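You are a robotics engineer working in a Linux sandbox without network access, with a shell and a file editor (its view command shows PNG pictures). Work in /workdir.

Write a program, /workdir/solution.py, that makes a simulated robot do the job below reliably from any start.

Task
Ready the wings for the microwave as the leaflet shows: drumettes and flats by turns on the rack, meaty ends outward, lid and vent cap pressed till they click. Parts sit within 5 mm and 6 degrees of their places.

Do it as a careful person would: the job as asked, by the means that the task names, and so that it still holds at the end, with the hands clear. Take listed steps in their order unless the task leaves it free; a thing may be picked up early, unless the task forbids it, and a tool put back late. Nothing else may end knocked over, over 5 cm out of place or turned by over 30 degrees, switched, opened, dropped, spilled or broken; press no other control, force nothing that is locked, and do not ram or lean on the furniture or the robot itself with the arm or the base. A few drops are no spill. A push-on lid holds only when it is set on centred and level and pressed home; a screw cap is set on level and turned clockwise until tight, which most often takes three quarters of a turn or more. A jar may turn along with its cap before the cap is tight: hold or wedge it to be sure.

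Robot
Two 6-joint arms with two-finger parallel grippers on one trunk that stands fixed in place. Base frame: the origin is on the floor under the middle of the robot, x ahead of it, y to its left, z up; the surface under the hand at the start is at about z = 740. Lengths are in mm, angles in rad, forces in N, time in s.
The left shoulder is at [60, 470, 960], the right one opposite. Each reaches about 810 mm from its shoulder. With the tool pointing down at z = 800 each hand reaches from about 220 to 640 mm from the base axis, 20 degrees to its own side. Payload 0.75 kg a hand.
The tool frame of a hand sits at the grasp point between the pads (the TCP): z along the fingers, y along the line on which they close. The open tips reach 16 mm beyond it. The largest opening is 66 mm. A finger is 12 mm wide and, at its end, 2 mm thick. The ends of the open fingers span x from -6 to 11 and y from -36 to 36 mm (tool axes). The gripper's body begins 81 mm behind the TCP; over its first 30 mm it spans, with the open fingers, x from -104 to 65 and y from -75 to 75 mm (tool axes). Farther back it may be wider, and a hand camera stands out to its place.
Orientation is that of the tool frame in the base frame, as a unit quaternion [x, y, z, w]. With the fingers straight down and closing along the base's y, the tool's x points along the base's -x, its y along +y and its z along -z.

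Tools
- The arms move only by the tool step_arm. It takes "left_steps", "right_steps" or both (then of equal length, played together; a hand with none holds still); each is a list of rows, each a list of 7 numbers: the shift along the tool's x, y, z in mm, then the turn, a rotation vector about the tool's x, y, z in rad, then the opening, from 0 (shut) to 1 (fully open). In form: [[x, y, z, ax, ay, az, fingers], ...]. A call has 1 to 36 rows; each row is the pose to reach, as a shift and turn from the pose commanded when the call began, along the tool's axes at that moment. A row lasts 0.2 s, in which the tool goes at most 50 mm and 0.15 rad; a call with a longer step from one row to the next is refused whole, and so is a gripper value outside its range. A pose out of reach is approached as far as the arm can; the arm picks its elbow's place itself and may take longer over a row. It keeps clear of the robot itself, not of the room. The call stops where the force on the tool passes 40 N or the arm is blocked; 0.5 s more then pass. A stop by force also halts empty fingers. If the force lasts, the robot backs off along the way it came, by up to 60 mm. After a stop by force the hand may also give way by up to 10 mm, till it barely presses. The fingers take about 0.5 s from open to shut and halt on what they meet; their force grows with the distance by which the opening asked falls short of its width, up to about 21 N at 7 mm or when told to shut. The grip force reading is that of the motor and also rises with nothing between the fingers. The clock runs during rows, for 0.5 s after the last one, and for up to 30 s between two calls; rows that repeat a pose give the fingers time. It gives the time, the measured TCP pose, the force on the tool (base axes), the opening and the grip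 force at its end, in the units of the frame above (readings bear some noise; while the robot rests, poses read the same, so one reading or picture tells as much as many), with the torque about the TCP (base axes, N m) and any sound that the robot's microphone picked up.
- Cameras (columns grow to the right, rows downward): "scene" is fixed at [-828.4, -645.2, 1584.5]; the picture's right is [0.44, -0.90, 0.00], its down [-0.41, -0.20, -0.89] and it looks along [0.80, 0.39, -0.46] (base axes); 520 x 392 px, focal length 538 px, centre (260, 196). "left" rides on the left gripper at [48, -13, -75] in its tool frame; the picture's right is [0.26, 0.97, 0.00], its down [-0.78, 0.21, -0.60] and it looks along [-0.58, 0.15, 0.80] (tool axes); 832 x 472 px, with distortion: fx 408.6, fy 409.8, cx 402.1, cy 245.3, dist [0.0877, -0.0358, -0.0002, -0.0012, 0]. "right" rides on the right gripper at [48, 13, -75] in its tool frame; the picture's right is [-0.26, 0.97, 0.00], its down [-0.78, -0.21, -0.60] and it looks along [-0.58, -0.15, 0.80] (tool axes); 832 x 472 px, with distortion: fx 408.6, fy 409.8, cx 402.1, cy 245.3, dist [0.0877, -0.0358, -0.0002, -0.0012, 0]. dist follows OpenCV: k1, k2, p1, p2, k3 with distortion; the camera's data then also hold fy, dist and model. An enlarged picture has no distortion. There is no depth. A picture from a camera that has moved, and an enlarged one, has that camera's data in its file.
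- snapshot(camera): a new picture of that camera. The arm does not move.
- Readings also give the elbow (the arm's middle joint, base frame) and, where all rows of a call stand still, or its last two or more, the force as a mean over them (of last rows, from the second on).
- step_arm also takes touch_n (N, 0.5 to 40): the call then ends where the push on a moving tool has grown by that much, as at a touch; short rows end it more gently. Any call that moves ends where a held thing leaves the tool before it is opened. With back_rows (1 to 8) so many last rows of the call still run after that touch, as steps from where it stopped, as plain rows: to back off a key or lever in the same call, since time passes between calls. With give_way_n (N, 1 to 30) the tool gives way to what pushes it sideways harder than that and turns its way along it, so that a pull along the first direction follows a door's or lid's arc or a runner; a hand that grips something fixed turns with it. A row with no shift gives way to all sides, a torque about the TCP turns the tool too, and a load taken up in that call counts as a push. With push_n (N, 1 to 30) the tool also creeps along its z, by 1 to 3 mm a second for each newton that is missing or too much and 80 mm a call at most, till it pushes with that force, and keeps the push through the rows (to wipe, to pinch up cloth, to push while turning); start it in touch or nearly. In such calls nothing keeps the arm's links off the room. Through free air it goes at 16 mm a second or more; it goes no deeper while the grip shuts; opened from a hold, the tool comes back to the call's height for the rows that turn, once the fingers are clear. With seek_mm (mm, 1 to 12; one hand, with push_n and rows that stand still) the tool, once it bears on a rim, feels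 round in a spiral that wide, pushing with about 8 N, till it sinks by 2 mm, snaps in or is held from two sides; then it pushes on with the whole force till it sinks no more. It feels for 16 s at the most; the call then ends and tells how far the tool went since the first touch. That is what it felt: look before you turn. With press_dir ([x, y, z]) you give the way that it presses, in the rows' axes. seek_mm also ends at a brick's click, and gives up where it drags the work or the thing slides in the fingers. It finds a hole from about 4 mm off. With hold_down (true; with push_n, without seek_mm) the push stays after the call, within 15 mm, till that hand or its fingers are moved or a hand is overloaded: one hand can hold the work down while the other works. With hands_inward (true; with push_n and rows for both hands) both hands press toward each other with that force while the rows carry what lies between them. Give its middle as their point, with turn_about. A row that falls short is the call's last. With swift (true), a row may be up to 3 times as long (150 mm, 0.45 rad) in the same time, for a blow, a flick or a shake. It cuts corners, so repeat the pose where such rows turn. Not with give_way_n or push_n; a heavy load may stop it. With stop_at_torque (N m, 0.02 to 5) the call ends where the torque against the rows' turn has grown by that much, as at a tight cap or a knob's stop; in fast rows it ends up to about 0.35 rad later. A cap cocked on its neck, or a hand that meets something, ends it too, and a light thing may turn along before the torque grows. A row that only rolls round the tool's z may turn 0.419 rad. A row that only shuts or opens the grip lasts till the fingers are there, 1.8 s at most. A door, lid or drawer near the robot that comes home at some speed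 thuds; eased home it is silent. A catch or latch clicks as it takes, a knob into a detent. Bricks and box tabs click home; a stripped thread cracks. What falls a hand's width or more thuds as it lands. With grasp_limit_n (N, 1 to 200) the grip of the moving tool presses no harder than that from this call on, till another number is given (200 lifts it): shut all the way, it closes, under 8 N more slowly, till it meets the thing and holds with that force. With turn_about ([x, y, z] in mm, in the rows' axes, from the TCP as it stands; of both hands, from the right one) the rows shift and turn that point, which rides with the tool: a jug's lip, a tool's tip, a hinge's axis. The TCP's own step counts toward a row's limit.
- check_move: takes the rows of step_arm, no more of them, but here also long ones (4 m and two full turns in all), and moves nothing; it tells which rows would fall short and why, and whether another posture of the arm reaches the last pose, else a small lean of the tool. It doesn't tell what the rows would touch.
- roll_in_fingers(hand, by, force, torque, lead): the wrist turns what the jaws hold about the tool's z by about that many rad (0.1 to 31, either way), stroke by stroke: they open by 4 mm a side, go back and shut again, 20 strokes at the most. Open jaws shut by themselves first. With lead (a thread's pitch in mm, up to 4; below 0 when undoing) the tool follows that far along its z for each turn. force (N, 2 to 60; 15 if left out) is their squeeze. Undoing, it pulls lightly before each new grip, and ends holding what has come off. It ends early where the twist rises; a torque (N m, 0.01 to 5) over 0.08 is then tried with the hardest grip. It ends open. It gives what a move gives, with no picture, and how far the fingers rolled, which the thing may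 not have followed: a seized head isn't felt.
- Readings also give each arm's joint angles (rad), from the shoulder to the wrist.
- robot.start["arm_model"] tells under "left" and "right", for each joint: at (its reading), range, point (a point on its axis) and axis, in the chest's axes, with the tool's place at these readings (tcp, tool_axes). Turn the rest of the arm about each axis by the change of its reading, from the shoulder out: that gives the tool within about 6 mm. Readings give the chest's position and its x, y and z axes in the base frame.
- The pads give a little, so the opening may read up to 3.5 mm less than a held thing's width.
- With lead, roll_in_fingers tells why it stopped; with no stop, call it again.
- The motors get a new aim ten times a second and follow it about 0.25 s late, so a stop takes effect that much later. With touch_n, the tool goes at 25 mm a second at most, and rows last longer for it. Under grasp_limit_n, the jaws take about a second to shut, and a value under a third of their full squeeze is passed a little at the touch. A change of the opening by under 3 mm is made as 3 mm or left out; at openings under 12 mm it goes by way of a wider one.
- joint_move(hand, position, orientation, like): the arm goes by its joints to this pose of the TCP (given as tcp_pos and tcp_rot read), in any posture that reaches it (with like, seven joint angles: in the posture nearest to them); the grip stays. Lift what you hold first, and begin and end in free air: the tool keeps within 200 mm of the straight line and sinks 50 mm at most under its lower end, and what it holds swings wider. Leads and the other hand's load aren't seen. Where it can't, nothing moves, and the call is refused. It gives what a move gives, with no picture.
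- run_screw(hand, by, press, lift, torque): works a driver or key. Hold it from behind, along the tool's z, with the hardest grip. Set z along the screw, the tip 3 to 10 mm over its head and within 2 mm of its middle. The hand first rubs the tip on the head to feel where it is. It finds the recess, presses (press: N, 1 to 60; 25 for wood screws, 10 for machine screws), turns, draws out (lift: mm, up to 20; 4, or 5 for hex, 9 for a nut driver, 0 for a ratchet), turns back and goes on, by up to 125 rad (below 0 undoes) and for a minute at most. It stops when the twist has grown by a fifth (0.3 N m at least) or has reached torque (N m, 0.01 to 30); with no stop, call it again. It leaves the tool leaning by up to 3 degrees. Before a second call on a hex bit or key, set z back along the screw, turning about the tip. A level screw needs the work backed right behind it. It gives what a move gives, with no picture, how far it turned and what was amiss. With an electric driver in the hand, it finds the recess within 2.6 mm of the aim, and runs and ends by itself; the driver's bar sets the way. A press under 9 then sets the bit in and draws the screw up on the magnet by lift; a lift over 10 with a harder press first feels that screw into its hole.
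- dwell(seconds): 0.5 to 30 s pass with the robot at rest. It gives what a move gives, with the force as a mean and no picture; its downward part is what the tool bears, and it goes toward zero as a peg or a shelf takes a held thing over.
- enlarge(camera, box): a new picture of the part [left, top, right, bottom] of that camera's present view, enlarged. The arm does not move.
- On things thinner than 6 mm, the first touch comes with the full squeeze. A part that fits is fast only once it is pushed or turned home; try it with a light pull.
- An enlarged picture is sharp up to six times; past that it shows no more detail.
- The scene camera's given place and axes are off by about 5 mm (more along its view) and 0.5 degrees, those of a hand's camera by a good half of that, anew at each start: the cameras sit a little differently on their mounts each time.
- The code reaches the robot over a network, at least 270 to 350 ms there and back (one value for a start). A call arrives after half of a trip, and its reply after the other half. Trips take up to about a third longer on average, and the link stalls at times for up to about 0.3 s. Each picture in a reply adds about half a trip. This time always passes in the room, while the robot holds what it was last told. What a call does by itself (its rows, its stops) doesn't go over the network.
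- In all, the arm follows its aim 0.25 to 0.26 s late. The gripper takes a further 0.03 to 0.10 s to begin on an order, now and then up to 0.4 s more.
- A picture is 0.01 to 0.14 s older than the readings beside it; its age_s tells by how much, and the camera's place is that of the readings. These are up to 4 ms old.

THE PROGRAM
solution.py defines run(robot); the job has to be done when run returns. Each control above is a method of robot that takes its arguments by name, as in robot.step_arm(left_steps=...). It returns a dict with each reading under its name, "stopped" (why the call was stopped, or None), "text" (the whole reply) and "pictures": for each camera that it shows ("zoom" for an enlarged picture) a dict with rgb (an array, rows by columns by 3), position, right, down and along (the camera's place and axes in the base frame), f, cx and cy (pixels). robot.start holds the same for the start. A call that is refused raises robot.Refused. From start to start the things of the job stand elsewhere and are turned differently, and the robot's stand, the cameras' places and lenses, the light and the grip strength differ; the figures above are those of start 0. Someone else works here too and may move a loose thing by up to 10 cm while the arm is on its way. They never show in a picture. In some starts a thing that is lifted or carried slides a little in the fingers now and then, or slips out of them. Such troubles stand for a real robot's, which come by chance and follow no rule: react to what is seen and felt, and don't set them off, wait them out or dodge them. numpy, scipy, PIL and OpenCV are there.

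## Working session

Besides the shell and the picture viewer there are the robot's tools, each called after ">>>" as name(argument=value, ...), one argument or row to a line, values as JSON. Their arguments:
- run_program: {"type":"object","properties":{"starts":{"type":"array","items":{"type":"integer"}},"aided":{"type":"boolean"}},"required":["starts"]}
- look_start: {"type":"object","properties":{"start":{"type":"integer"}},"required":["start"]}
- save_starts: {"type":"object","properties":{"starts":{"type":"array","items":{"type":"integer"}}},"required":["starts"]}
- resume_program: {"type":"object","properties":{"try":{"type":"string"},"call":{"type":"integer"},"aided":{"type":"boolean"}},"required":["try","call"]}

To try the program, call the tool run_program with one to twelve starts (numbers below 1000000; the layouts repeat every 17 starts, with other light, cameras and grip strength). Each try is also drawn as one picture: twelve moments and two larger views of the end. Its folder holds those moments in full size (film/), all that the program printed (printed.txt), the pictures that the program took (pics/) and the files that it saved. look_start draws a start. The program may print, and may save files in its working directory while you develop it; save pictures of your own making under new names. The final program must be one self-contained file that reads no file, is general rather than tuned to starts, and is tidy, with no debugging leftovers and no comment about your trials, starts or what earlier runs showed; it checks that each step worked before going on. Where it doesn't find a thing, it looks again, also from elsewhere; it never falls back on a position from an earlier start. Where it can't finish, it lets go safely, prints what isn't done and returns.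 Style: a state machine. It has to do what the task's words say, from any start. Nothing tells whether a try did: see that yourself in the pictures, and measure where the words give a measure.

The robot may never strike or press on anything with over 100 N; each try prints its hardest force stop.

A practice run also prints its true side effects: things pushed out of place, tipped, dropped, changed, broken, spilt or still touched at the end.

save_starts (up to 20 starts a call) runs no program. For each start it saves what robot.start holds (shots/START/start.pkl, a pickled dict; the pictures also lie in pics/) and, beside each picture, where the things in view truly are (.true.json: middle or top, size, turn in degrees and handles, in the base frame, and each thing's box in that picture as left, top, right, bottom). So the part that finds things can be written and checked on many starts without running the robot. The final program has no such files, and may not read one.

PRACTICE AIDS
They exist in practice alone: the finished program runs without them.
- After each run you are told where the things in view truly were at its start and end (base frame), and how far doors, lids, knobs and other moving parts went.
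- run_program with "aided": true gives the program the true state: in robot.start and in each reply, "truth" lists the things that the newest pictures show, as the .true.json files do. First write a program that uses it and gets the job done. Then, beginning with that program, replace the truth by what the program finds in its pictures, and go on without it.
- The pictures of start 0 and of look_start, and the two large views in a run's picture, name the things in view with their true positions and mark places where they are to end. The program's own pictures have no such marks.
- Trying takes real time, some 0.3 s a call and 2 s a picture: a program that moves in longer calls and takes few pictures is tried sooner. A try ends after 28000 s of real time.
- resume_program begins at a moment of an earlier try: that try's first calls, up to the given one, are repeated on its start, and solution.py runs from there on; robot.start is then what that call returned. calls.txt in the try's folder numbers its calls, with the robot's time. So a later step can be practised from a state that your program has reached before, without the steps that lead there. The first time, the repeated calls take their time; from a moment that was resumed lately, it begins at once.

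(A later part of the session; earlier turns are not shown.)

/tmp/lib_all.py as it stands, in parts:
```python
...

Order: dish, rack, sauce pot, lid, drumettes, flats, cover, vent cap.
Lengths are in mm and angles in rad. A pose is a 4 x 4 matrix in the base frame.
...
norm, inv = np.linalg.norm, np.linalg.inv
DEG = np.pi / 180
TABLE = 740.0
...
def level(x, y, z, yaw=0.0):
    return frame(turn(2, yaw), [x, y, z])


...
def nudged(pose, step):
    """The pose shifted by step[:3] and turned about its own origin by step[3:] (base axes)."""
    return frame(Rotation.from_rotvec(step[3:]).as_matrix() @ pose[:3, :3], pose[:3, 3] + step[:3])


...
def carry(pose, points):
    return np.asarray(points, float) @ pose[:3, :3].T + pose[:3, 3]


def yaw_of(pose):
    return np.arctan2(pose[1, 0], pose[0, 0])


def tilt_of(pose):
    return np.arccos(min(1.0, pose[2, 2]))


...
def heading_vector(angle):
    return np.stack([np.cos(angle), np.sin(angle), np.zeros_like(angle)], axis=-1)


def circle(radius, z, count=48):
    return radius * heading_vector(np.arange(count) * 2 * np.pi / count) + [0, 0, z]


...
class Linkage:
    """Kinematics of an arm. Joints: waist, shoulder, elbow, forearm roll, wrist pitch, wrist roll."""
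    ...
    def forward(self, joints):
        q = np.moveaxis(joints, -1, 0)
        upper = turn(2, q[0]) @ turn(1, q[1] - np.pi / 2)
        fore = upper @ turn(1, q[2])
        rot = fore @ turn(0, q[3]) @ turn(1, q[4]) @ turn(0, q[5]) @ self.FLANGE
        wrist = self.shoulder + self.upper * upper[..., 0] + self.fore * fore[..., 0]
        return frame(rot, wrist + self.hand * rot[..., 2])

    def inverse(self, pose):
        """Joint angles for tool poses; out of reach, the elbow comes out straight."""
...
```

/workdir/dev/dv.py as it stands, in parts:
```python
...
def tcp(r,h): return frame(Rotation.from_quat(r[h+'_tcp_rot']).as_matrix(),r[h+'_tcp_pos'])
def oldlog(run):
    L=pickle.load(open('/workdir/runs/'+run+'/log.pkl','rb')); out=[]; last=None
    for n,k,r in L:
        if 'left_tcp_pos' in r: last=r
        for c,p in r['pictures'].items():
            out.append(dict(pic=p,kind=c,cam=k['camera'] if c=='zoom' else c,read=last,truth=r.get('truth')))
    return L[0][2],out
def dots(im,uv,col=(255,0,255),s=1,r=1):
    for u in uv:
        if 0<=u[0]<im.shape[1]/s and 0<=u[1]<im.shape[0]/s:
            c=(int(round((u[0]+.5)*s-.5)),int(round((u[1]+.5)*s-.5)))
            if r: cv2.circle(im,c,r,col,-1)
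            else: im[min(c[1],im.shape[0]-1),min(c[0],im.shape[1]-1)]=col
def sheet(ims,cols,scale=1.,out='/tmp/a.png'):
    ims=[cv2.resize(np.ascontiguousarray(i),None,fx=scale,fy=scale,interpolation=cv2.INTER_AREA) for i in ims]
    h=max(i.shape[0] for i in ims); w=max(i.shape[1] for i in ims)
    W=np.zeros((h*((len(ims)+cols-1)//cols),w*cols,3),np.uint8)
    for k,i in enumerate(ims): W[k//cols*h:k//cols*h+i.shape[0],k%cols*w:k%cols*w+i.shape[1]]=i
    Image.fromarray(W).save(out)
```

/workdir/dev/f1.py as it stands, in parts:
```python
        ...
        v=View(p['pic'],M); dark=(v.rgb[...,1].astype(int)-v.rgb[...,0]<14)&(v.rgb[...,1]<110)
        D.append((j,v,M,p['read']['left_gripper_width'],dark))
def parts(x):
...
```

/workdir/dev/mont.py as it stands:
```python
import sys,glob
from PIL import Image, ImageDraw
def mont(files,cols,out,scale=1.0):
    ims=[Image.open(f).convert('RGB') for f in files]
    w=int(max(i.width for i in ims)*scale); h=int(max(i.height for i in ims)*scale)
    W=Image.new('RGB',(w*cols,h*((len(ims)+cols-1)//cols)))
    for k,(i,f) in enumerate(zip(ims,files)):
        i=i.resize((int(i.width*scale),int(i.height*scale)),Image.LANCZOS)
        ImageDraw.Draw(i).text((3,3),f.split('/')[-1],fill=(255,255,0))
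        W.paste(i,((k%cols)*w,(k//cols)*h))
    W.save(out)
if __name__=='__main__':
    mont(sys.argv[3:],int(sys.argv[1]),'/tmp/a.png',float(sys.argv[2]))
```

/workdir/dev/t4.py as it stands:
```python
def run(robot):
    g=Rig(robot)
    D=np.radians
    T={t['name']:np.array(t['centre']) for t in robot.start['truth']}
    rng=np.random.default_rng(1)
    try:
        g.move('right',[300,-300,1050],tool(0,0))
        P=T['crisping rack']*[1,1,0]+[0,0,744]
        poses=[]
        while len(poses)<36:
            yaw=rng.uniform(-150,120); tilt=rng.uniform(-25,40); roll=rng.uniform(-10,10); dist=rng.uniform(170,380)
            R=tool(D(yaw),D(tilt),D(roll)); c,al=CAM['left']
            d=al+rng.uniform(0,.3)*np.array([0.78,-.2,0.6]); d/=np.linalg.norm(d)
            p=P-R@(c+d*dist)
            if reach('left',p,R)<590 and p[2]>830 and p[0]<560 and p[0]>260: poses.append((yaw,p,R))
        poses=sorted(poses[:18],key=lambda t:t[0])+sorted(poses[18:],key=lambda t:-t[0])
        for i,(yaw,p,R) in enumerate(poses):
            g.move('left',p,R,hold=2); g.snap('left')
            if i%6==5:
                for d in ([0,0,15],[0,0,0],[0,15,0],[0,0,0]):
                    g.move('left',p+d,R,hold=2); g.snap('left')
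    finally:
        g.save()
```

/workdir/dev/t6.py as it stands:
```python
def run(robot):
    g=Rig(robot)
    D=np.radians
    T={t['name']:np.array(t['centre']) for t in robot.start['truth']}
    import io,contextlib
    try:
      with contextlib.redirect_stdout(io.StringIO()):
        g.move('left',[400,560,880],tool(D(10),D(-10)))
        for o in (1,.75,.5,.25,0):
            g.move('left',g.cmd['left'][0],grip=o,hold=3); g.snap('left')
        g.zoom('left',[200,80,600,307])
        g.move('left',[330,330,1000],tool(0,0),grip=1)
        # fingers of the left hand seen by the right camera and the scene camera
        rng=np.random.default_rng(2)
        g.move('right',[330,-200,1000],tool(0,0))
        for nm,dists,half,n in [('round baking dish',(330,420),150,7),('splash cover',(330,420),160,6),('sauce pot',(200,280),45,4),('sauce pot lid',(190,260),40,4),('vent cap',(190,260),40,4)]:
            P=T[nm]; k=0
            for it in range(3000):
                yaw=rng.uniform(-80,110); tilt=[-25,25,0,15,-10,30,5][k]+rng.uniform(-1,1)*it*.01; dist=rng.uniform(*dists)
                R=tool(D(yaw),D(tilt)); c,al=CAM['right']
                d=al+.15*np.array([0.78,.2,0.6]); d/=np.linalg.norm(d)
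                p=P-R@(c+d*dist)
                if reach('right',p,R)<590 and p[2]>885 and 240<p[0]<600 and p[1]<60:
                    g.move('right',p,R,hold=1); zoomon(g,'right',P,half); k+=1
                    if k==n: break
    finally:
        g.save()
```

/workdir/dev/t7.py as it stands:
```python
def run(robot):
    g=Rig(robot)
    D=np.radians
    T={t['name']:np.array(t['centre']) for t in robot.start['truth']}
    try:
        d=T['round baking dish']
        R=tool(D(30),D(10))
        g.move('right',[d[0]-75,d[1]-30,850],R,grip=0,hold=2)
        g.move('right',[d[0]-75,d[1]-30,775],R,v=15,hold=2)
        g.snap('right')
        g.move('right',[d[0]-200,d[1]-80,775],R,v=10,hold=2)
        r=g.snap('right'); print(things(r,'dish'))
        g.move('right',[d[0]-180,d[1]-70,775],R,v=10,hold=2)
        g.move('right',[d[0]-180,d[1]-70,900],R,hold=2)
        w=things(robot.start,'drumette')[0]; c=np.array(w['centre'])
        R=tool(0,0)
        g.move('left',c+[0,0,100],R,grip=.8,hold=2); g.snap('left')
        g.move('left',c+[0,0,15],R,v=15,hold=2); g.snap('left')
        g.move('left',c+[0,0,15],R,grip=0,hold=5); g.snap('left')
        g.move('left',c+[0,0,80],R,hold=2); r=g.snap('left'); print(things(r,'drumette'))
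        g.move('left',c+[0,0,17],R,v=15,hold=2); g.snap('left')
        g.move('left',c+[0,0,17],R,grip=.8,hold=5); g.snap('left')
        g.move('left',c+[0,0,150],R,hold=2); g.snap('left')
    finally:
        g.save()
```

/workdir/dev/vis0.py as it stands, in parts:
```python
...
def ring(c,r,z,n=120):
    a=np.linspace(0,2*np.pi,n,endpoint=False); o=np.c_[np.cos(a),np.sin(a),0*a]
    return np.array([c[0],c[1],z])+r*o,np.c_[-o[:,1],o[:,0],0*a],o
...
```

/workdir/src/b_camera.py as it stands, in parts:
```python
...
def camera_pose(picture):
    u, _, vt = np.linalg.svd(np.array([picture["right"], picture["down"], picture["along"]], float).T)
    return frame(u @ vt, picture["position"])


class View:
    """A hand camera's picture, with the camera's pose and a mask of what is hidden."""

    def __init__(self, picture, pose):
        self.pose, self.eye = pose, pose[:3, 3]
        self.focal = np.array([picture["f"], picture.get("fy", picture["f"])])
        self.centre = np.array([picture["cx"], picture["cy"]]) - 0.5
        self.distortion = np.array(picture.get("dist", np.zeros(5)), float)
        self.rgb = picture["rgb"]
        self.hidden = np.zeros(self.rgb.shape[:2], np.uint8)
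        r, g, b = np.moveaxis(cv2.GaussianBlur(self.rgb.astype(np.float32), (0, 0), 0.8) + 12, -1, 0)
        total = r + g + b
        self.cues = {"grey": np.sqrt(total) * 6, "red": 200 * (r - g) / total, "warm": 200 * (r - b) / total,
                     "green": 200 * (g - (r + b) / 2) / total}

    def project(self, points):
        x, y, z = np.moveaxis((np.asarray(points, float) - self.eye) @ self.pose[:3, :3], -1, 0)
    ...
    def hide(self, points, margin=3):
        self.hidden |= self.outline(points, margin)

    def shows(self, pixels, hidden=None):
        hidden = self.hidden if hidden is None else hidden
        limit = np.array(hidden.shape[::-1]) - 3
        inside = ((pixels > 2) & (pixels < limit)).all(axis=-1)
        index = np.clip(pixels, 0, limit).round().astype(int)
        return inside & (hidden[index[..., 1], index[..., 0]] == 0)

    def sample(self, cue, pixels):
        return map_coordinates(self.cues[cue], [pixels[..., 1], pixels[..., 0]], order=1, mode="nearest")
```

View /tmp/a.png

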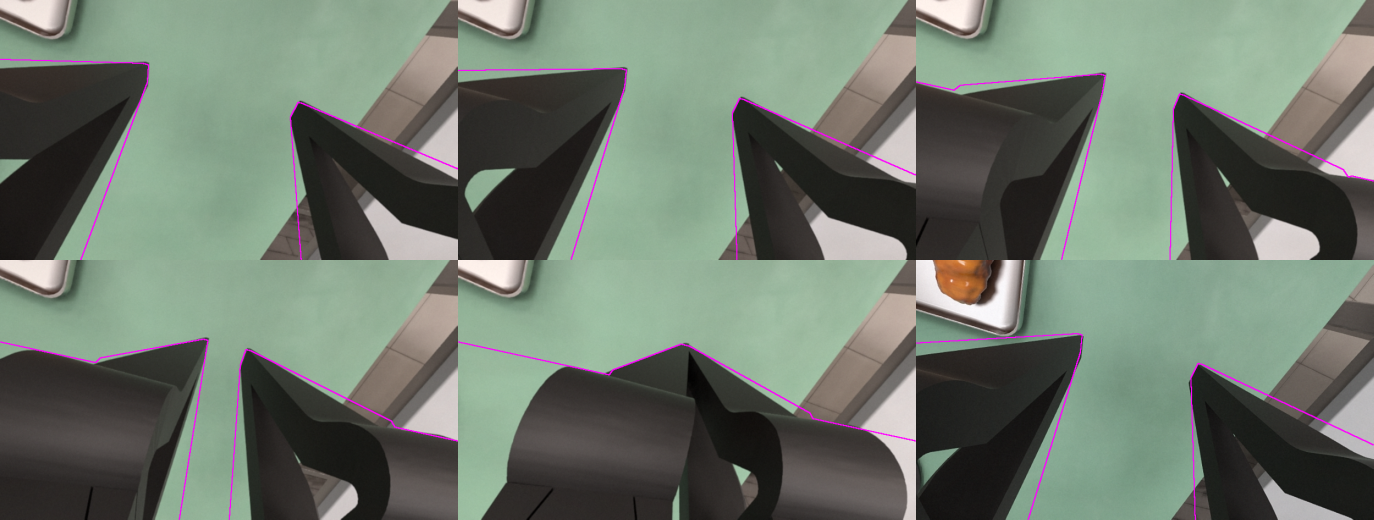

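```bash
cd /workdir/src && cat > c_shapes.py <<'E'


# ---------------------------------------------------------------- the parts' shapes

# An edge is a set of points with their tangents, the way across it, and how a colour cue changes that way.
Edge = namedtuple("Edge", "points along across cue sign")
Fit = namedtuple("Fit", "pose covariance share count")


def ring_edge(eye, radius, z, cue, sign, side=None):
    """A level circle; side keeps only the half that is 'near' to or 'far' from the eye."""
    out = circle(1, 0, int(np.clip(2 * radius, 24, 140)))
    points = radius * out + [0, 0, z]
    facing = (out * (eye - points)).sum(axis=1) / norm(eye - points, axis=1)
    keep = {None: facing < 2, "near": facing > 0.08, "far": facing < 0}[side]
    return Edge(points[keep], np.cross([0, 0, 1], out[keep]), out[keep], cue, sign)


def wall_edge(eye, radius, bottom, top, cue, sign):
    """The two outlines of an upright cylinder."""
    spread = np.arccos(min(1.0, radius / max(1.0, norm(eye[:2]))))
    heights = np.linspace(bottom, top, 12)[1:-1] if spread > 0.5 else np.zeros(0)
    out = heading_vector(np.arctan2(eye[1], eye[0]) + np.repeat([-spread, spread], len(heights)))
    up = np.tile([0.0, 0, 1], (len(out), 1))
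    return Edge(radius * out + up * np.tile(heights, 2)[:, None], up, out, cue, sign)


def slat_points(offset=0.0):
    """Points along the rack's slats, shifted outward by offset, and the outward direction at each."""
    bay, slat, side = np.array(list(itertools.product(range(8), range(7), (-9, 0, 9)))).T
    out = heading_vector(bay * np.pi / 4)
    return out * (52 + 9 * slat + offset)[:, None] + np.cross([0, 0, 1], out) * side[:, None] + [0, 0, 3.2], out


def slat_edges():
    for offset, sign in ((-1.5, 1), (1.5, -1)):
        points, out = slat_points(offset)
        yield Edge(points, np.cross([0, 0, 1], out), out, "grey", sign)


def trace(view, pose, edges, reach, hidden=None):
    """Search across each edge for where the picture shows it: points, normals, found pixels, and which were found."""
    steps = np.arange(-reach - 1, reach + 1.01, 0.5)
    results = []
    for edge in edges:
        points = carry(pose, edge.points)
        pixels = view.project(points)
        keep = view.shows(pixels, hidden)
        points, pixels = points[keep], pixels[keep]
        along = view.project(points + 0.2 * edge.along[keep] @ pose[:3, :3].T) - pixels
        along /= norm(along, axis=1, keepdims=True) + 1e-9
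        normal = along[:, ::-1] * [1, -1]
        across = view.project(points + 0.2 * edge.across[keep] @ pose[:3, :3].T) - pixels
        normal *= np.where((across * normal).sum(axis=1) < 0, -1, 1)[:, None]
        line = pixels[:, None] + steps[:, None] * normal[:, None]
        profile = sum(view.sample(edge.cue, line + k * along[:, None]) for k in (-1.5, 0, 1.5)) / 3
        slope = profile[:, 2:] - profile[:, :-2]
        slope = edge.sign * slope if edge.sign else abs(slope)
        best = 1 + np.argmax(slope[:, 1:-1] / (1 + (steps[2:-2] / reach) ** 2), axis=1)
        before, peak, after = (slope[np.arange(len(best)), best + k] for k in (-1, 0, 1))
        shift = steps[best + 1] + np.clip(0.25 * (before - after) / np.minimum(before - 2 * peak + after, -1e-6), -0.5, 0.5)
        found = pixels + shift[:, None] * normal
        good = (peak > 1.2) & (peak >= 0.97 * np.maximum(before, after)) & view.shows(found, hidden)
        results.append((edge.points[keep], normal, found, good))
    return [np.concatenate(column) for column in zip(*results)]


def fit_edges(view, edges_from, guess, spread, reaches, start=None, hidden=None):
    """Refine a pose till the part's edges lie on the picture's. spread: how far it may lie from the guess."""
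    pose = guess if start is None else start
    prior = np.diag(1 / np.asarray(spread, float) ** 2)
    for reach in reaches:
        local, normal, found, good = trace(view, pose, edges_from(carry(inv(pose), view.eye)), reach, hidden)
        for _ in range(4):
            points = carry(pose, local)
            pixels = view.project(points)
            miss = ((found - pixels) * normal).sum(axis=1)
            slope = np.stack([((view.project(points + 0.1 * e) - pixels) * normal).sum(axis=1) * 10
                              for e in np.eye(3)], axis=1)
            jacobian = np.hstack([slope, np.cross(points - pose[:3, 3], slope)])
            scale = max(0.6, reach / 4)
            weight = good / (scale ** 2 + miss ** 2) / (1 + good.sum() / 60)
            information = jacobian.T @ (weight[:, None] * jacobian)
            pose = nudged(pose, np.linalg.solve(information + prior,
                                                jacobian.T @ (weight * miss) - prior @ gap(guess, pose)))
    count = int((good & (abs(miss) < 1.2)).sum())
    return Fit(pose, inv(information + prior), count / max(1, len(good)), count)
E
cd /workdir; python3 dev/mont.py 4 0.48 runs/010_start16/pics/0[2-9]*zoom.png runs/010_start16/pics/1*zoom.png
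```

```text
(no output)
```

View /tmp/a.png

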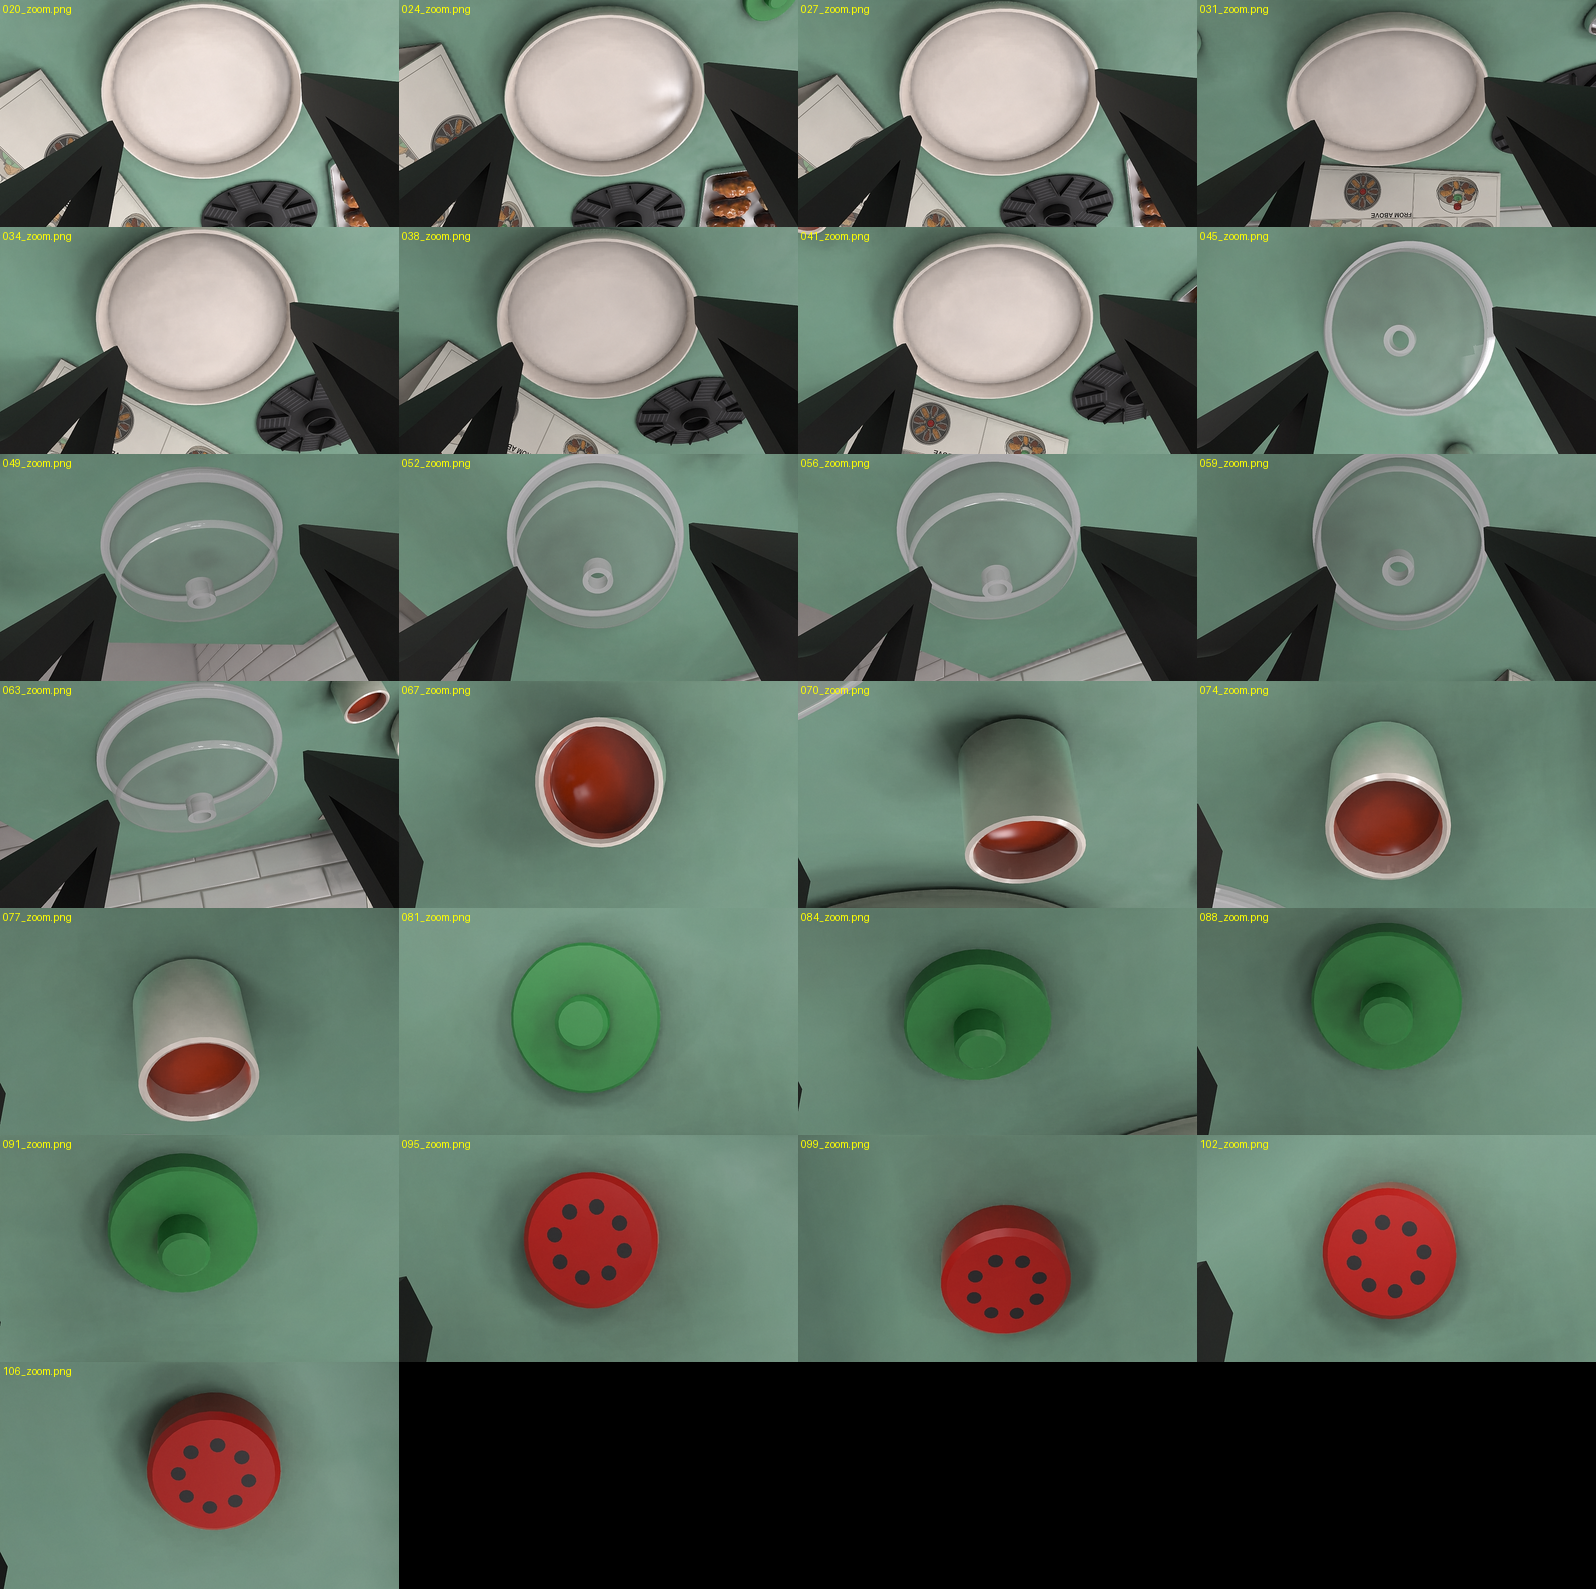

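```bash
cd /workdir/dev; cat > c1.py <<'E'
from dv import *
ims=[]
for i in range(17):
    s=pickle.load(open(f'../shots/{i}/start.pkl','rb')); o=f'{i:2d}'
    for h in ('left','right'):
        p=s['pictures'][h]; v=View(p,camera_pose(p)); c=v.cues
        t=(c['green']>7)&(c['green']<28)&(c['red']<-7)&(c['grey']>85)
        w=(c['grey']>np.percentile(c['grey'],97))
        f=lambda m:' '.join('%s %s'%(k[:2],np.percentile(c[k][m],[5,50,95]).round().astype(int)) for k in c)
        o+=' | '+f(t)+' W '+str([int(np.median(c[k][w])) for k in c])
        ims.append(v.rgb)
    print(o)
sheet(ims,6,.32)
E
python3 c1.py
```

```text
 0 | gr [117 127 133] re [-18 -17 -15] wa [-11 -10  -9] gr [11 12 13] W [154, 0, -2, 0] | gr [117 127 133] re [-15 -14 -10] wa [-7 -6 -4] gr [ 8 11 12] W [160, 4, 6, -1]
 1 | gr [119 133 143] re [-16 -15 -13] wa [-9 -8 -8] gr [ 9 10 12] W [152, 2, 2, -1] | gr [108 123 130] re [-16 -15 -10] wa [-4 -3  0] gr [ 9 13 14] W [158, 4, 9, 0]
 2 | gr [118 134 137] re [-14 -13 -11] wa [-3 -3 -2] gr [10 12 13] W [165, 2, 3, 0] | gr [120 140 144] re [-17 -15 -10] wa [-6 -5 -2] gr [ 9 13 14] W [169, 0, 0, 0]
 3 | gr [119 133 142] re [-14 -13 -11] wa [-2 -1  0] gr [11 12 13] W [169, 0, 1, 0] | gr [109 124 131] re [-14 -13  -8] wa [0 1 3] gr [10 13 14] W [154, 7, 13, 0]
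 4 | gr [115 128 130] re [-18 -17 -16] wa [-8 -8 -6] gr [12 13 14] W [159, 1, 4, 0] | gr [110 125 130] re [-20 -19 -13] wa [-10  -9  -7] gr [10 14 15] W [161, 0, 2, 0]
 5 | gr [119 134 141] re [-15 -14 -13] wa [-6 -6 -5] gr [11 12 12] W [155, 1, 4, 0] | gr [122 137 146] re [-16 -15 -11] wa [-8 -7 -5] gr [ 9 12 12] W [167, 0, 0, 0]
 6 | gr [108 118 122] re [-17 -16 -15] wa [-8 -7 -6] gr [12 13 14] W [138, 0, 0, 0] | gr [117 130 135] re [-17 -16 -14] wa [-6 -5 -4] gr [11 13 14] W [164, 3, 7, 0]
 7 | gr [120 135 145] re [-16 -15 -13] wa [-5 -4 -3] gr [11 12 13] W [164, 3, 6, 0] | gr [112 124 128] re [-18 -17 -11] wa [-7 -6 -4] gr [ 9 13 14] W [162, 2, 5, 0]
 8 | gr [116 129 133] re [-18 -16 -15] wa [-11 -10  -9] gr [10 11 12] W [154, 0, 1, 0] | gr [104 120 124] re [-19 -18 -14] wa [-12 -11  -9] gr [10 13 14] W [150, 0, 1, 0]
 9 | gr [124 137 143] re [-15 -14 -13] wa [-5 -5 -4] gr [10 12 13] W [165, 1, 1, 0] | gr [113 126 131] re [-16 -15 -13] wa [-5 -4 -2] gr [11 13 14] W [157, 4, 7, 0]
10 | gr [124 139 146] re [-15 -14 -12] wa [-4 -3 -2] gr [11 12 13] W [163, 1, 2, 0] | gr [113 125 132] re [-15 -14 -12] wa [-6 -5 -3] gr [10 12 13] W [157, 2, 4, 0]
11 | gr [138 149 154] re [-16 -15 -13] wa [-8 -7 -6] gr [10 12 12] W [169, 0, 0, 0] | gr [126 145 150] re [-12 -11  -9] wa [0 0 1] gr [10 11 12] W [169, 0, 0, 0]
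12 | gr [122 134 138] re [-17 -16 -14] wa [-5 -4 -3] gr [13 14 15] W [150, 0, 6, 1] | gr [107 122 130] re [-17 -16 -12] wa [-4 -3 -1] gr [11 14 15] W [154, 3, 8, 1]
13 | gr [129 149 157] re [-15 -14 -13] wa [-7 -6 -5] gr [10 11 12] W [169, 0, 0, 0] | gr [122 139 143] re [-15 -14 -13] wa [-7 -6 -5] gr [10 11 12] W [168, 0, 1, 0]
14 | gr [114 127 132] re [-16 -15 -14] wa [-2 -2  0] gr [13 14 15] W [152, 3, 9, 1] | gr [104 114 119] re [-18 -17 -11] wa [-5 -4 -1] gr [11 15 16] W [144, 3, 8, 1]
15 | gr [115 127 134] re [-16 -15 -13] wa [-3 -2 -1] gr [13 14 15] W [155, 4, 10, 0] | gr [104 115 124] re [-19 -18 -13] wa [-7 -6 -4] gr [11 15 16] W [149, 1, 5, 1]
16 | gr [117 131 135] re [-13 -12 -11] wa [-2 -2 -1] gr [10 11 12] W [157, 4, 9, 0] | gr [115 128 137] re [-16 -15 -13] wa [-8 -7 -5] gr [10 12 13] W [160, 3, 5, 0]
```

View /tmp/a.png

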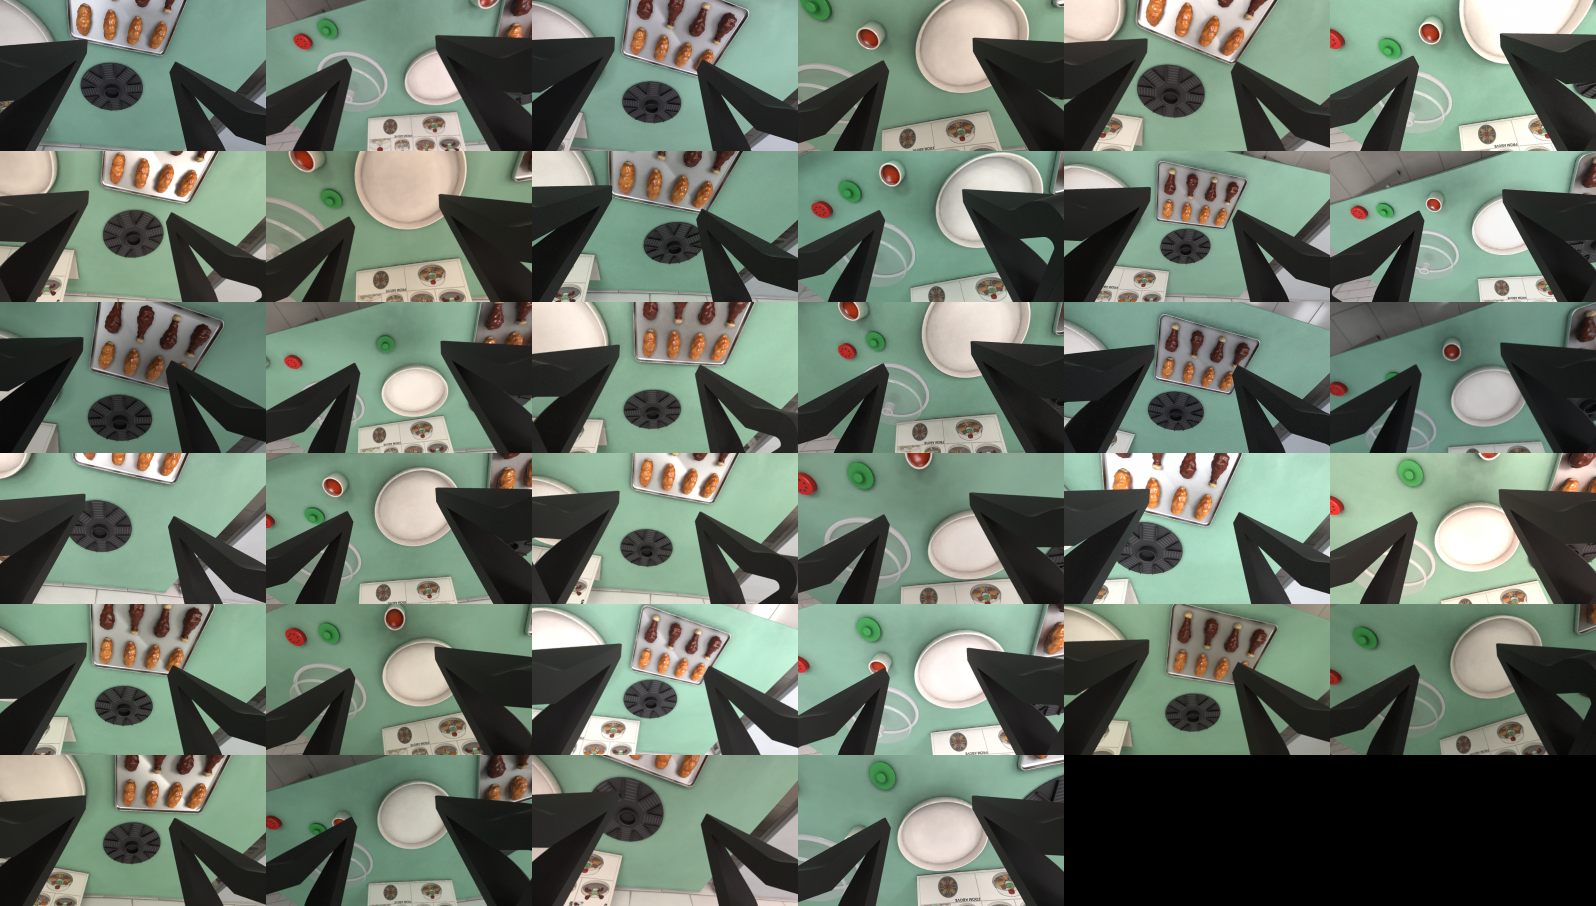

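```bash
cd /workdir/src && python3 - <<'E'
s=open('b_camera.py').read()
s=s.replace('''                     "green": 200 * (g - (r + b) / 2) / total}
''','''                     "green": 200 * (g - (r + b) / 2) / total}
        self.cues.update(colour_classes(**self.cues))
''')
s=s.replace('''class View:''','''def colour_classes(grey, red, warm, green):
    """Maps from -1 to 1 that tell how well each pixel has a named colour."""
    def within(cue, low, high, soft=2):
        return np.clip(np.minimum(cue - low, high - cue) / soft, -1, 1)

    mint = np.minimum(within(green, 6, 22), within(red, -32, -7))
    light = np.median(grey[mint > 0]) if (mint > 0).mean() > 0.03 else 128
    neutral = np.minimum(within(green, -9, 6), within(red, -7, 16))
    return {"mint": mint,
            "black": np.minimum(neutral, within(grey, 0, 0.85 * light, 5)),
            "white": np.minimum(neutral, within(grey, 0.85 * light, 999, 5)),
            "lime": np.minimum(within(green, 24, 200, 4), within(red, -200, -20, 4)),
            "scarlet": np.minimum(within(red, 45, 200, 6), within(warm - red, -15, 7, 3)),
            "sauce": np.minimum(within(red, 35, 200, 6), within(warm - red, 5, 40, 3))}


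class View:''')
open('b_camera.py','w').write(s)
E
cat > d_parts.py <<'E'


def dish_edges(eye):
    return [ring_edge(eye, 123, 30, "green", 1, "far"), ring_edge(eye, 123, 30, "grey", -1, "near")]


def rack_rim(eye):
    return [ring_edge(eye, 112, 3, "grey", 1, "far"), ring_edge(eye, 112, 0, "grey", 1, "near")]


def rack_edges(eye):
    return [*rack_rim(eye), *slat_edges()]


def pot_edges(eye):
    return [ring_edge(eye, 23, 48, "grey", -1), ring_edge(eye, 20, 48, "red", -1)]


def lid_edges(eye):
    return [ring_edge(eye, 26.5, 11, "green", -1, "far"), ring_edge(eye, 26.5, 0, "green", -1, "near"),
            wall_edge(eye, 26.5, 0, 11, "green", -1)]


def cap_edges(eye):
    return [ring_edge(eye, 23, 16, "red", -1, "far")]


def cover_edges(eye):
    return [ring_edge(eye, 128.5, 0, "green", 1, "near"), ring_edge(eye, 18, 94, "green", 1, "far")]


# A stencil lists rings in which a part shows a colour: (colour, weight, inner radius, outer radius, height).
Part = namedtuple("Part", "name radius height outline edges stencil")
DISH = Part("dish", 123, 30, dish_edges, dish_edges, [("mint", -1, 0, 112, 30), ("white", 1, 100, 118, 30), ("mint", 2, 130, 146, 30)])
RACK = Part("rack", 112, 24, rack_rim, rack_edges, [("black", 1, 0, 104, 3), ("black", -1, 118, 130, 3)])
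POT = Part("pot", 23, 48, pot_edges, pot_edges, [("sauce", 2, 0, 12, 38), ("white", 1, 20, 24, 48), ("sauce", -1, 27, 40, 38)])
LID = Part("lid", 26.5, 23, lid_edges, lid_edges, [("lime", 1, 0, 24, 10), ("lime", -1, 32, 42, 10)])
CAP = Part("cap", 23, 17, cap_edges, cap_edges, [("scarlet", 1, 0, 21, 16), ("scarlet", -1, 32, 42, 16)])
COVER = Part("cover", 128.5, 94, cover_edges, cover_edges, [("mint", -2, 120, 127, 5), ("mint", 1, 134, 146, 5), ("mint", 1, 30, 105, 5), ("mint", -1, 11, 18, 94)])


def plan_grid(centre, half, step):
    xs, ys = (np.arange(c - half, c + half + 1, step) for c in centre[:2])
    return np.stack([*np.meshgrid(xs, ys, indexing="ij"), np.zeros((len(xs), len(ys)))], axis=-1)


def plan_view(view, cue, grid, z):
    """A cue as seen from straight above at height z; zero where the picture does not show it."""
    pixels = view.project(grid + [0, 0, z])
    return view.sample(cue, pixels) * view.shows(pixels)


def spot(view, stencil, centre, span, foot):
    """The best few places within span of the centre at which the picture's colours match a stencil."""
    outer = max(ring[3] for ring in stencil)
    step = 4.0 if outer > 80 else 2.5
    grid = plan_grid(centre, span + outer, step)
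    radii = norm(plan_grid((0, 0), step * (outer // step), step), axis=-1)
    score = 0
    for colour, weight, low, high, z in stencil:
        kernel = ((radii >= low) & (radii <= high)).astype(np.float32)
        score += weight * cv2.filter2D(plan_view(view, colour, grid, foot + z), -1, kernel / kernel.sum(),
                                       borderType=cv2.BORDER_CONSTANT)
    score /= sum(abs(ring[1]) for ring in stencil)
    score[norm(grid[..., :2] - centre[:2], axis=-1) > span] = -1
    for _ in range(3):
        best = np.unravel_index(np.argmax(score), score.shape)
        if score[best] < 0.25:
            return
        yield grid[best] + [0, 0, foot], score[best]
        score[norm(grid - grid[best], axis=-1) < 0.6 * outer] = -1


def slat_yaw(view, pose):
    """The pose turned about its axis so that the rack's slats lie on the picture's."""
    def contrast(trial):
        pixels = [view.project(carry(trial, slat_points(offset)[0])) for offset in (0, -4.5, 4.5)]
        slat, before, after = (view.sample("grey", p) for p in pixels)
        return (np.clip(slat - np.maximum(before, after), -2, 4) * view.shows(pixels[0])).sum()

    trials = [pose @ level(0, 0, 0, yaw) for yaw in np.arange(-22.5, 22.5, 0.75) * DEG]
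    scores = np.array([contrast(trial) for trial in trials])
    smooth = sum(np.roll(scores, k) for k in range(-6, 7))
    return trials[np.argmax(smooth)]


def fit_part(view, part, guess, spread):
    """Fit a part from a guess that is some millimetres off."""
    wide = np.clip(2.0 * max(spread[:3]) * view.focal[0] / norm(guess[:3, 3] - view.eye), 5, 22)
    fit = fit_edges(view, part.outline, guess, spread, (wide, wide / 2, 3))
    start = slat_yaw(view, fit.pose) if part is RACK else fit.pose
    guess = guess @ level(0, 0, 0, yaw_of(inv(guess) @ start))
    return fit_edges(view, part.edges, guess, spread, (2.5, 2, 2), start)


# ---------------------------------------------------------------- calibration

FINGER = np.array([[-3, 0, 16], [8, 0, 16], [8, 3, 16], [-3, 3, 16], [-30, 0, -56], [-5, 0, -56],
                   [26, 19, -41], [-20, 19, -41], [21, 23, -56]])
KNUCKLE = np.array([[17 + 16 * np.cos(a), y, -57 + 16 * np.sin(a)] for a in np.arange(8) * np.pi / 4 for y in (12, 40)])


class Calibration:
    """Learns an arm's joint offsets and its camera's seat from pictures of parts that stand level and still."""
    SPREAD = np.array([2 * DEG, 2 * DEG, 2 * DEG, 4 * DEG, 2 * DEG, 4 * DEG, 3, 3, 3, 0.35 * DEG, 0.35 * DEG, 0.35 * DEG])
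    NOISE = np.array([0.4, 0.4, 0.4, 0.1 * DEG, 0.1 * DEG])

    def __init__(self, linkage, mount):
        self.linkage, self.mount = linkage, mount
        self.error = np.zeros(12)
        self.doubt = np.diag(self.SPREAD ** 2)
        self.sightings = []

    def tool(self, joints):
        return self.linkage.forward(joints + self.error[:6])

    def joints(self, tool):
        return self.linkage.inverse(tool) - self.error[:6]

    def camera(self, joints, error):
        return self.linkage.forward(joints + error[:6]) @ nudged(self.mount, error[6:])

    def view(self, picture, opening):
        joints = self.linkage.inverse(camera_pose(picture) @ inv(self.mount))
        view = View(picture, self.camera(joints, self.error))
        view.joints, view.tool = joints, self.tool(joints)
        margin = int(8 + 9 * np.sqrt(np.diag(self.doubt)[6:9].max()))
        for body, side in itertools.product((FINGER, KNUCKLE), (1, -1)):
            view.hide(carry(view.tool, (body + [0, opening / 2, 0]) * [1, side, 1]), margin)
        return view

    def learn(self, view, fit, stay, foot):
        """Add a sighting; those with the same stay show one part at one place."""
        weight = np.linalg.cholesky(inv(fit.covariance[:5, :5] + np.diag(self.NOISE ** 2))).T
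        self.sightings.append((view.joints, inv(view.pose) @ fit.pose, weight, foot, stay))
        joints, seen, weights, feet = (np.array(column) for column in list(zip(*self.sightings))[:4])
        stays = sorted({s[4] for s in self.sightings})
        member = np.array([[s[4] == stay for stay in stays] for s in self.sightings], float)

        def misses(x):
            poses = self.camera(joints, x[:12]) @ seen
            miss = np.column_stack([poses[:, :2, 3] - member @ x[12:].reshape(-1, 2), poses[:, 2, 3] - feet,
                                    -poses[:, 1, 2], poses[:, 0, 2]])
            miss = np.einsum("nij,nj->ni", weights, miss)
            size = (miss ** 2).sum(axis=1, keepdims=True) / 12 + 1e-9
            return np.concatenate([(miss * np.sqrt(2 * (np.sqrt(1 + size) - 1) / size)).ravel(), x[:12] / self.SPREAD])

        places = member.T @ (self.camera(joints, self.error) @ seen)[:, :2, 3] / member.sum(axis=0)[:, None]
        solved = least_squares(misses, np.concatenate([self.error, places.ravel()]), x_scale="jac", ftol=1e-5)
        self.error = solved.x[:12]
        self.doubt = inv(solved.jac.T @ solved.jac)[:12, :12]
        self.misfit = np.sqrt((solved.fun[:-12].reshape(-1, 5) ** 2).mean(axis=1))
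        return self.camera(view.joints, self.error) @ seen[-1]
E
cd ../dev; cat > g1.py <<'E'
from dv import *
import time
NAMES={'dish':'round baking dish','rack':'crisping rack','pot':'sauce pot','lid':'sauce pot lid','cap':'vent cap','cover':'splash cover'}
def calib(run,h,parts,verbose=True,skip=1):
    st,P=oldlog(run)
    T={t['name']:t for p in P for t in (p['truth'] or [])}
    C=Calibration(Linkage(st,h),inv(tcp(st,h))@camera_pose(st['pictures'][h]))
    ims=[]
    for i,p in enumerate([p for p in P if p['kind']==h][skip:]):
        for part in parts:
            if NAMES[part.name] not in [t['name'] for t in p['truth']]: continue
            t=[t for t in p['truth'] if t['name']==NAMES[part.name]][0]
            v=C.view(p['pic'],p['read'][h+'_gripper_width']); c=np.array(t['centre'])
            if not v.shows(v.project(c)) or norm(c-v.eye)>(480 if part.radius>100 else 320): continue
            t0=time.time()
            for q,sc in spot(v,part.stencil,c,80,TABLE):
                f=fit_part(v,part,level(*q),[8,8,12,.06,.06,.05])
                ok=f.share>.6
                if ok: pose=C.learn(v,f,(part.name,round(c[0]/10)),TABLE)
                else: pose=f.pose
                if verbose: print(i,part.name,'sc %.2f share %.2f n %d'%(sc,f.share,f.count),'d',pose[:3,3]-[*c[:2],740],'tilt %.2f'%np.degrees(tilt_of(pose)),np.degrees(C.error[:6]).round(1),C.error[6:9].round(1),'%.2fs'%(time.time()-t0))
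                im=v.rgb.copy(); im[v.hidden>0]//=2
                for e in part.edges(carry(inv(f.pose),v.eye)): dots(im,v.project(carry(f.pose,e.points)))
                ims.append(im)
                break
    print(C.misfit.round(1), np.degrees(C.error[9:]),np.sqrt(np.diag(C.doubt))/([DEG]*6+[1]*3+[DEG]*3))
    return C,P,T,ims
if __name__=='__main__':
    C,P,T,ims=calib('010_start16','right',[DISH,POT,LID,CAP])
    sheet(ims[:20],4,.48)
E
python3 g1.py
```

```text
0 dish sc 0.69 share 0.97 n 83 d [2.51 7.82 0.13] tilt 0.05 [ 0.   0.4 -0.5  0.5 -1.7 -0.4] [0.1 0.  0.5] 0.09s
1 dish sc 0.74 share 0.93 n 83 d [ 7.5   4.88 -0.21] tilt 0.10 [ 0.   0.3 -0.5  0.2 -1.7  1.3] [-0.  -0.2  0.7] 0.07s
2 dish sc 0.72 share 0.97 n 85 d [8.39 4.94 0.14] tilt 0.13 [ 0.   0.6 -1.   0.1 -1.5  1.4] [-0.  -0.1  1.2] 0.07s
3 dish sc 0.57 share 0.73 n 62 d [6.16 5.11 0.78] tilt 0.22 [ 0.   0.2 -0.5  0.2 -1.7  1.2] [ 0.4 -0.2  2.8] 0.07s
4 dish sc 0.70 share 0.89 n 81 d [6.92 4.51 0.01] tilt 0.17 [ 0.   0.1 -0.4  0.2 -1.6  1.3] [ 0.9 -0.4  3.6] 0.07s
5 dish sc 0.77 share 0.95 n 88 d [ 6.74  3.9  -0.28] tilt 0.15 [ 0.  -0.1 -0.2  0.1 -1.7  1.3] [ 1.  -0.2  3.7] 0.07s
6 dish sc 0.79 share 0.96 n 94 d [ 6.58  3.56 -0.23] tilt 0.14 [ 0.  -0.2 -0.2  0.1 -1.7  1.1] [ 1.3 -0.8  3.8] 0.08s
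13 dish sc 0.36 share 0.91 n 43 d [6.35 2.39 0.38] tilt 0.28 [-0.   0.2 -0.3  0.1 -1.7  0.9] [ 1.6 -0.9  0.7] 0.08s
13 pot sc 0.85 share 0.71 n 61 d [ 4.4   0.8  -1.18] tilt 0.87 [-0.   0.1 -0.3  0.1 -1.6  0.8] [ 2.2 -1.1  1. ] 0.07s
14 dish sc 0.41 share 0.76 n 72 d [5.67 1.89 0.11] tilt 0.15 [ 0.  -0.1  0.1  0.  -1.8  0.8] [ 1.6 -1.6  1.2] 0.08s
14 pot sc 0.49 share 0.86 n 74 d [ 4.47  3.75 -1.37] tilt 0.38 [ 0.1 -0.1  0.1  0.  -1.8  0.9] [ 1.4 -1.3  0.6] 0.07s
15 pot sc 0.93 share 0.73 n 63 d [ 7.17 -0.46 -1.33] tilt 1.07 [-0.2 -0.  -0.   0.  -1.7  0.8] [ 1.8 -1.7  0.6] 0.07s
16 pot sc 0.83 share 0.85 n 73 d [ 7.28 -1.43 -0.47] tilt 0.51 [-0.3  0.  -0.1 -0.  -1.7  0.8] [ 1.9 -1.8  0.4] 0.07s
17 dish sc 0.32 share 0.72 n 29 d [16.91 -9.56 -9.64] tilt 6.51 [-1.  -0.   0.1  0.  -1.8  0.8] [ 2.2 -1.6 -0.7] 0.09s
17 lid sc 1.00 share 1.00 n 62 d [11.92 -4.75 -1.9 ] tilt 0.36 [-1.1 -0.1  0.2  0.  -1.8  0.8] [ 2.3 -1.5 -0.8] 0.08s
18 dish sc 0.42 share 0.31 n 26 d [-14.8   -4.71   8.94] tilt 2.33 [-1.1 -0.1  0.2  0.  -1.8  0.8] [ 2.3 -1.5 -0.8] 0.06s
18 lid sc 1.00 share 0.87 n 62 d [11.97 -4.15 -4.36] tilt 2.76 [-0.8  0.   0.  -0.  -1.7  0.8] [ 2.4 -1.6 -1.2] 0.07s
19 dish sc 0.44 share 0.61 n 30 d [-2.01 -4.95  1.12] tilt 6.03 [-0.   0.2 -0.1 -0.  -1.6  0.7] [ 2.4 -1.8 -1.9] 0.09s
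19 pot sc 0.67 share 0.85 n 55 d [ 9.27  1.46 -3.49] tilt 0.89 [ 0.4  0.2 -0.2 -0.  -1.6  0.8] [ 2.2 -1.7 -1.9] 0.07s
19 lid sc 1.00 share 0.84 n 59 d [ 3.84  2.09 -1.84] tilt 4.26 [ 0.3  0.3 -0.3 -0.1 -1.6  0.8] [ 2.2 -1.8 -2.2] 0.07s
20 dish sc 0.56 share 0.36 n 39 d [-0.59  9.83 -2.11] tilt 2.60 [ 0.3  0.3 -0.3 -0.1 -1.6  0.8] [ 2.2 -1.8 -2.2] 0.06s
20 lid sc 1.00 share 0.83 n 59 d [ 4.52  2.95 -2.43] tilt 3.68 [ 0.3  0.3 -0.4 -0.1 -1.6  0.8] [ 2.2 -1.8 -2.6] 0.07s
21 cap sc 0.92 share 1.00 n 34 d [ 7.09  3.31 -2.88] tilt 0.27 [ 0.4  0.4 -0.5 -0.1 -1.5  0.8] [ 2.3 -1.8 -3.1] 0.06s
22 pot sc 0.59 share 0.81 n 26 d [5.85 6.29 1.93] tilt 1.81 [ 0.4  0.3 -0.3 -0.1 -1.6  0.7] [ 2.1 -2.  -2.5] 0.07s
22 cap sc 0.94 share 1.00 n 26 d [ 5.63  1.51 -3.11] tilt 0.71 [ 0.6  0.3 -0.3 -0.1 -1.6  0.7] [ 2.1 -1.9 -2.6] 0.06s
23 cap sc 0.91 share 1.00 n 29 d [ 6.    3.25 -3.07] tilt 0.20 [ 0.7  0.3 -0.3 -0.1 -1.6  0.7] [ 2.3 -1.9 -2.7] 0.06s
24 cap sc 0.90 share 1.00 n 25 d [ 6.53  4.53 -3.23] tilt 0.88 [ 0.4  0.4 -0.4 -0.1 -1.5  0.7] [ 2.2 -2.  -2.9] 0.06s
[1.2 0.7 1.2 2.  1.5 0.9 1.1 1.7 0.9 1.1 0.7 0.6 0.6 4.1 0.6 2.8 6.6 1.4 2.2 2.7 1.5 1.8 0.9 1.1 0.9] [-0.24 -0.04  0.04] [1.68 0.09 0.13 0.04 0.08 0.36 0.36 0.48 0.44 0.06 0.08 0.35]
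```

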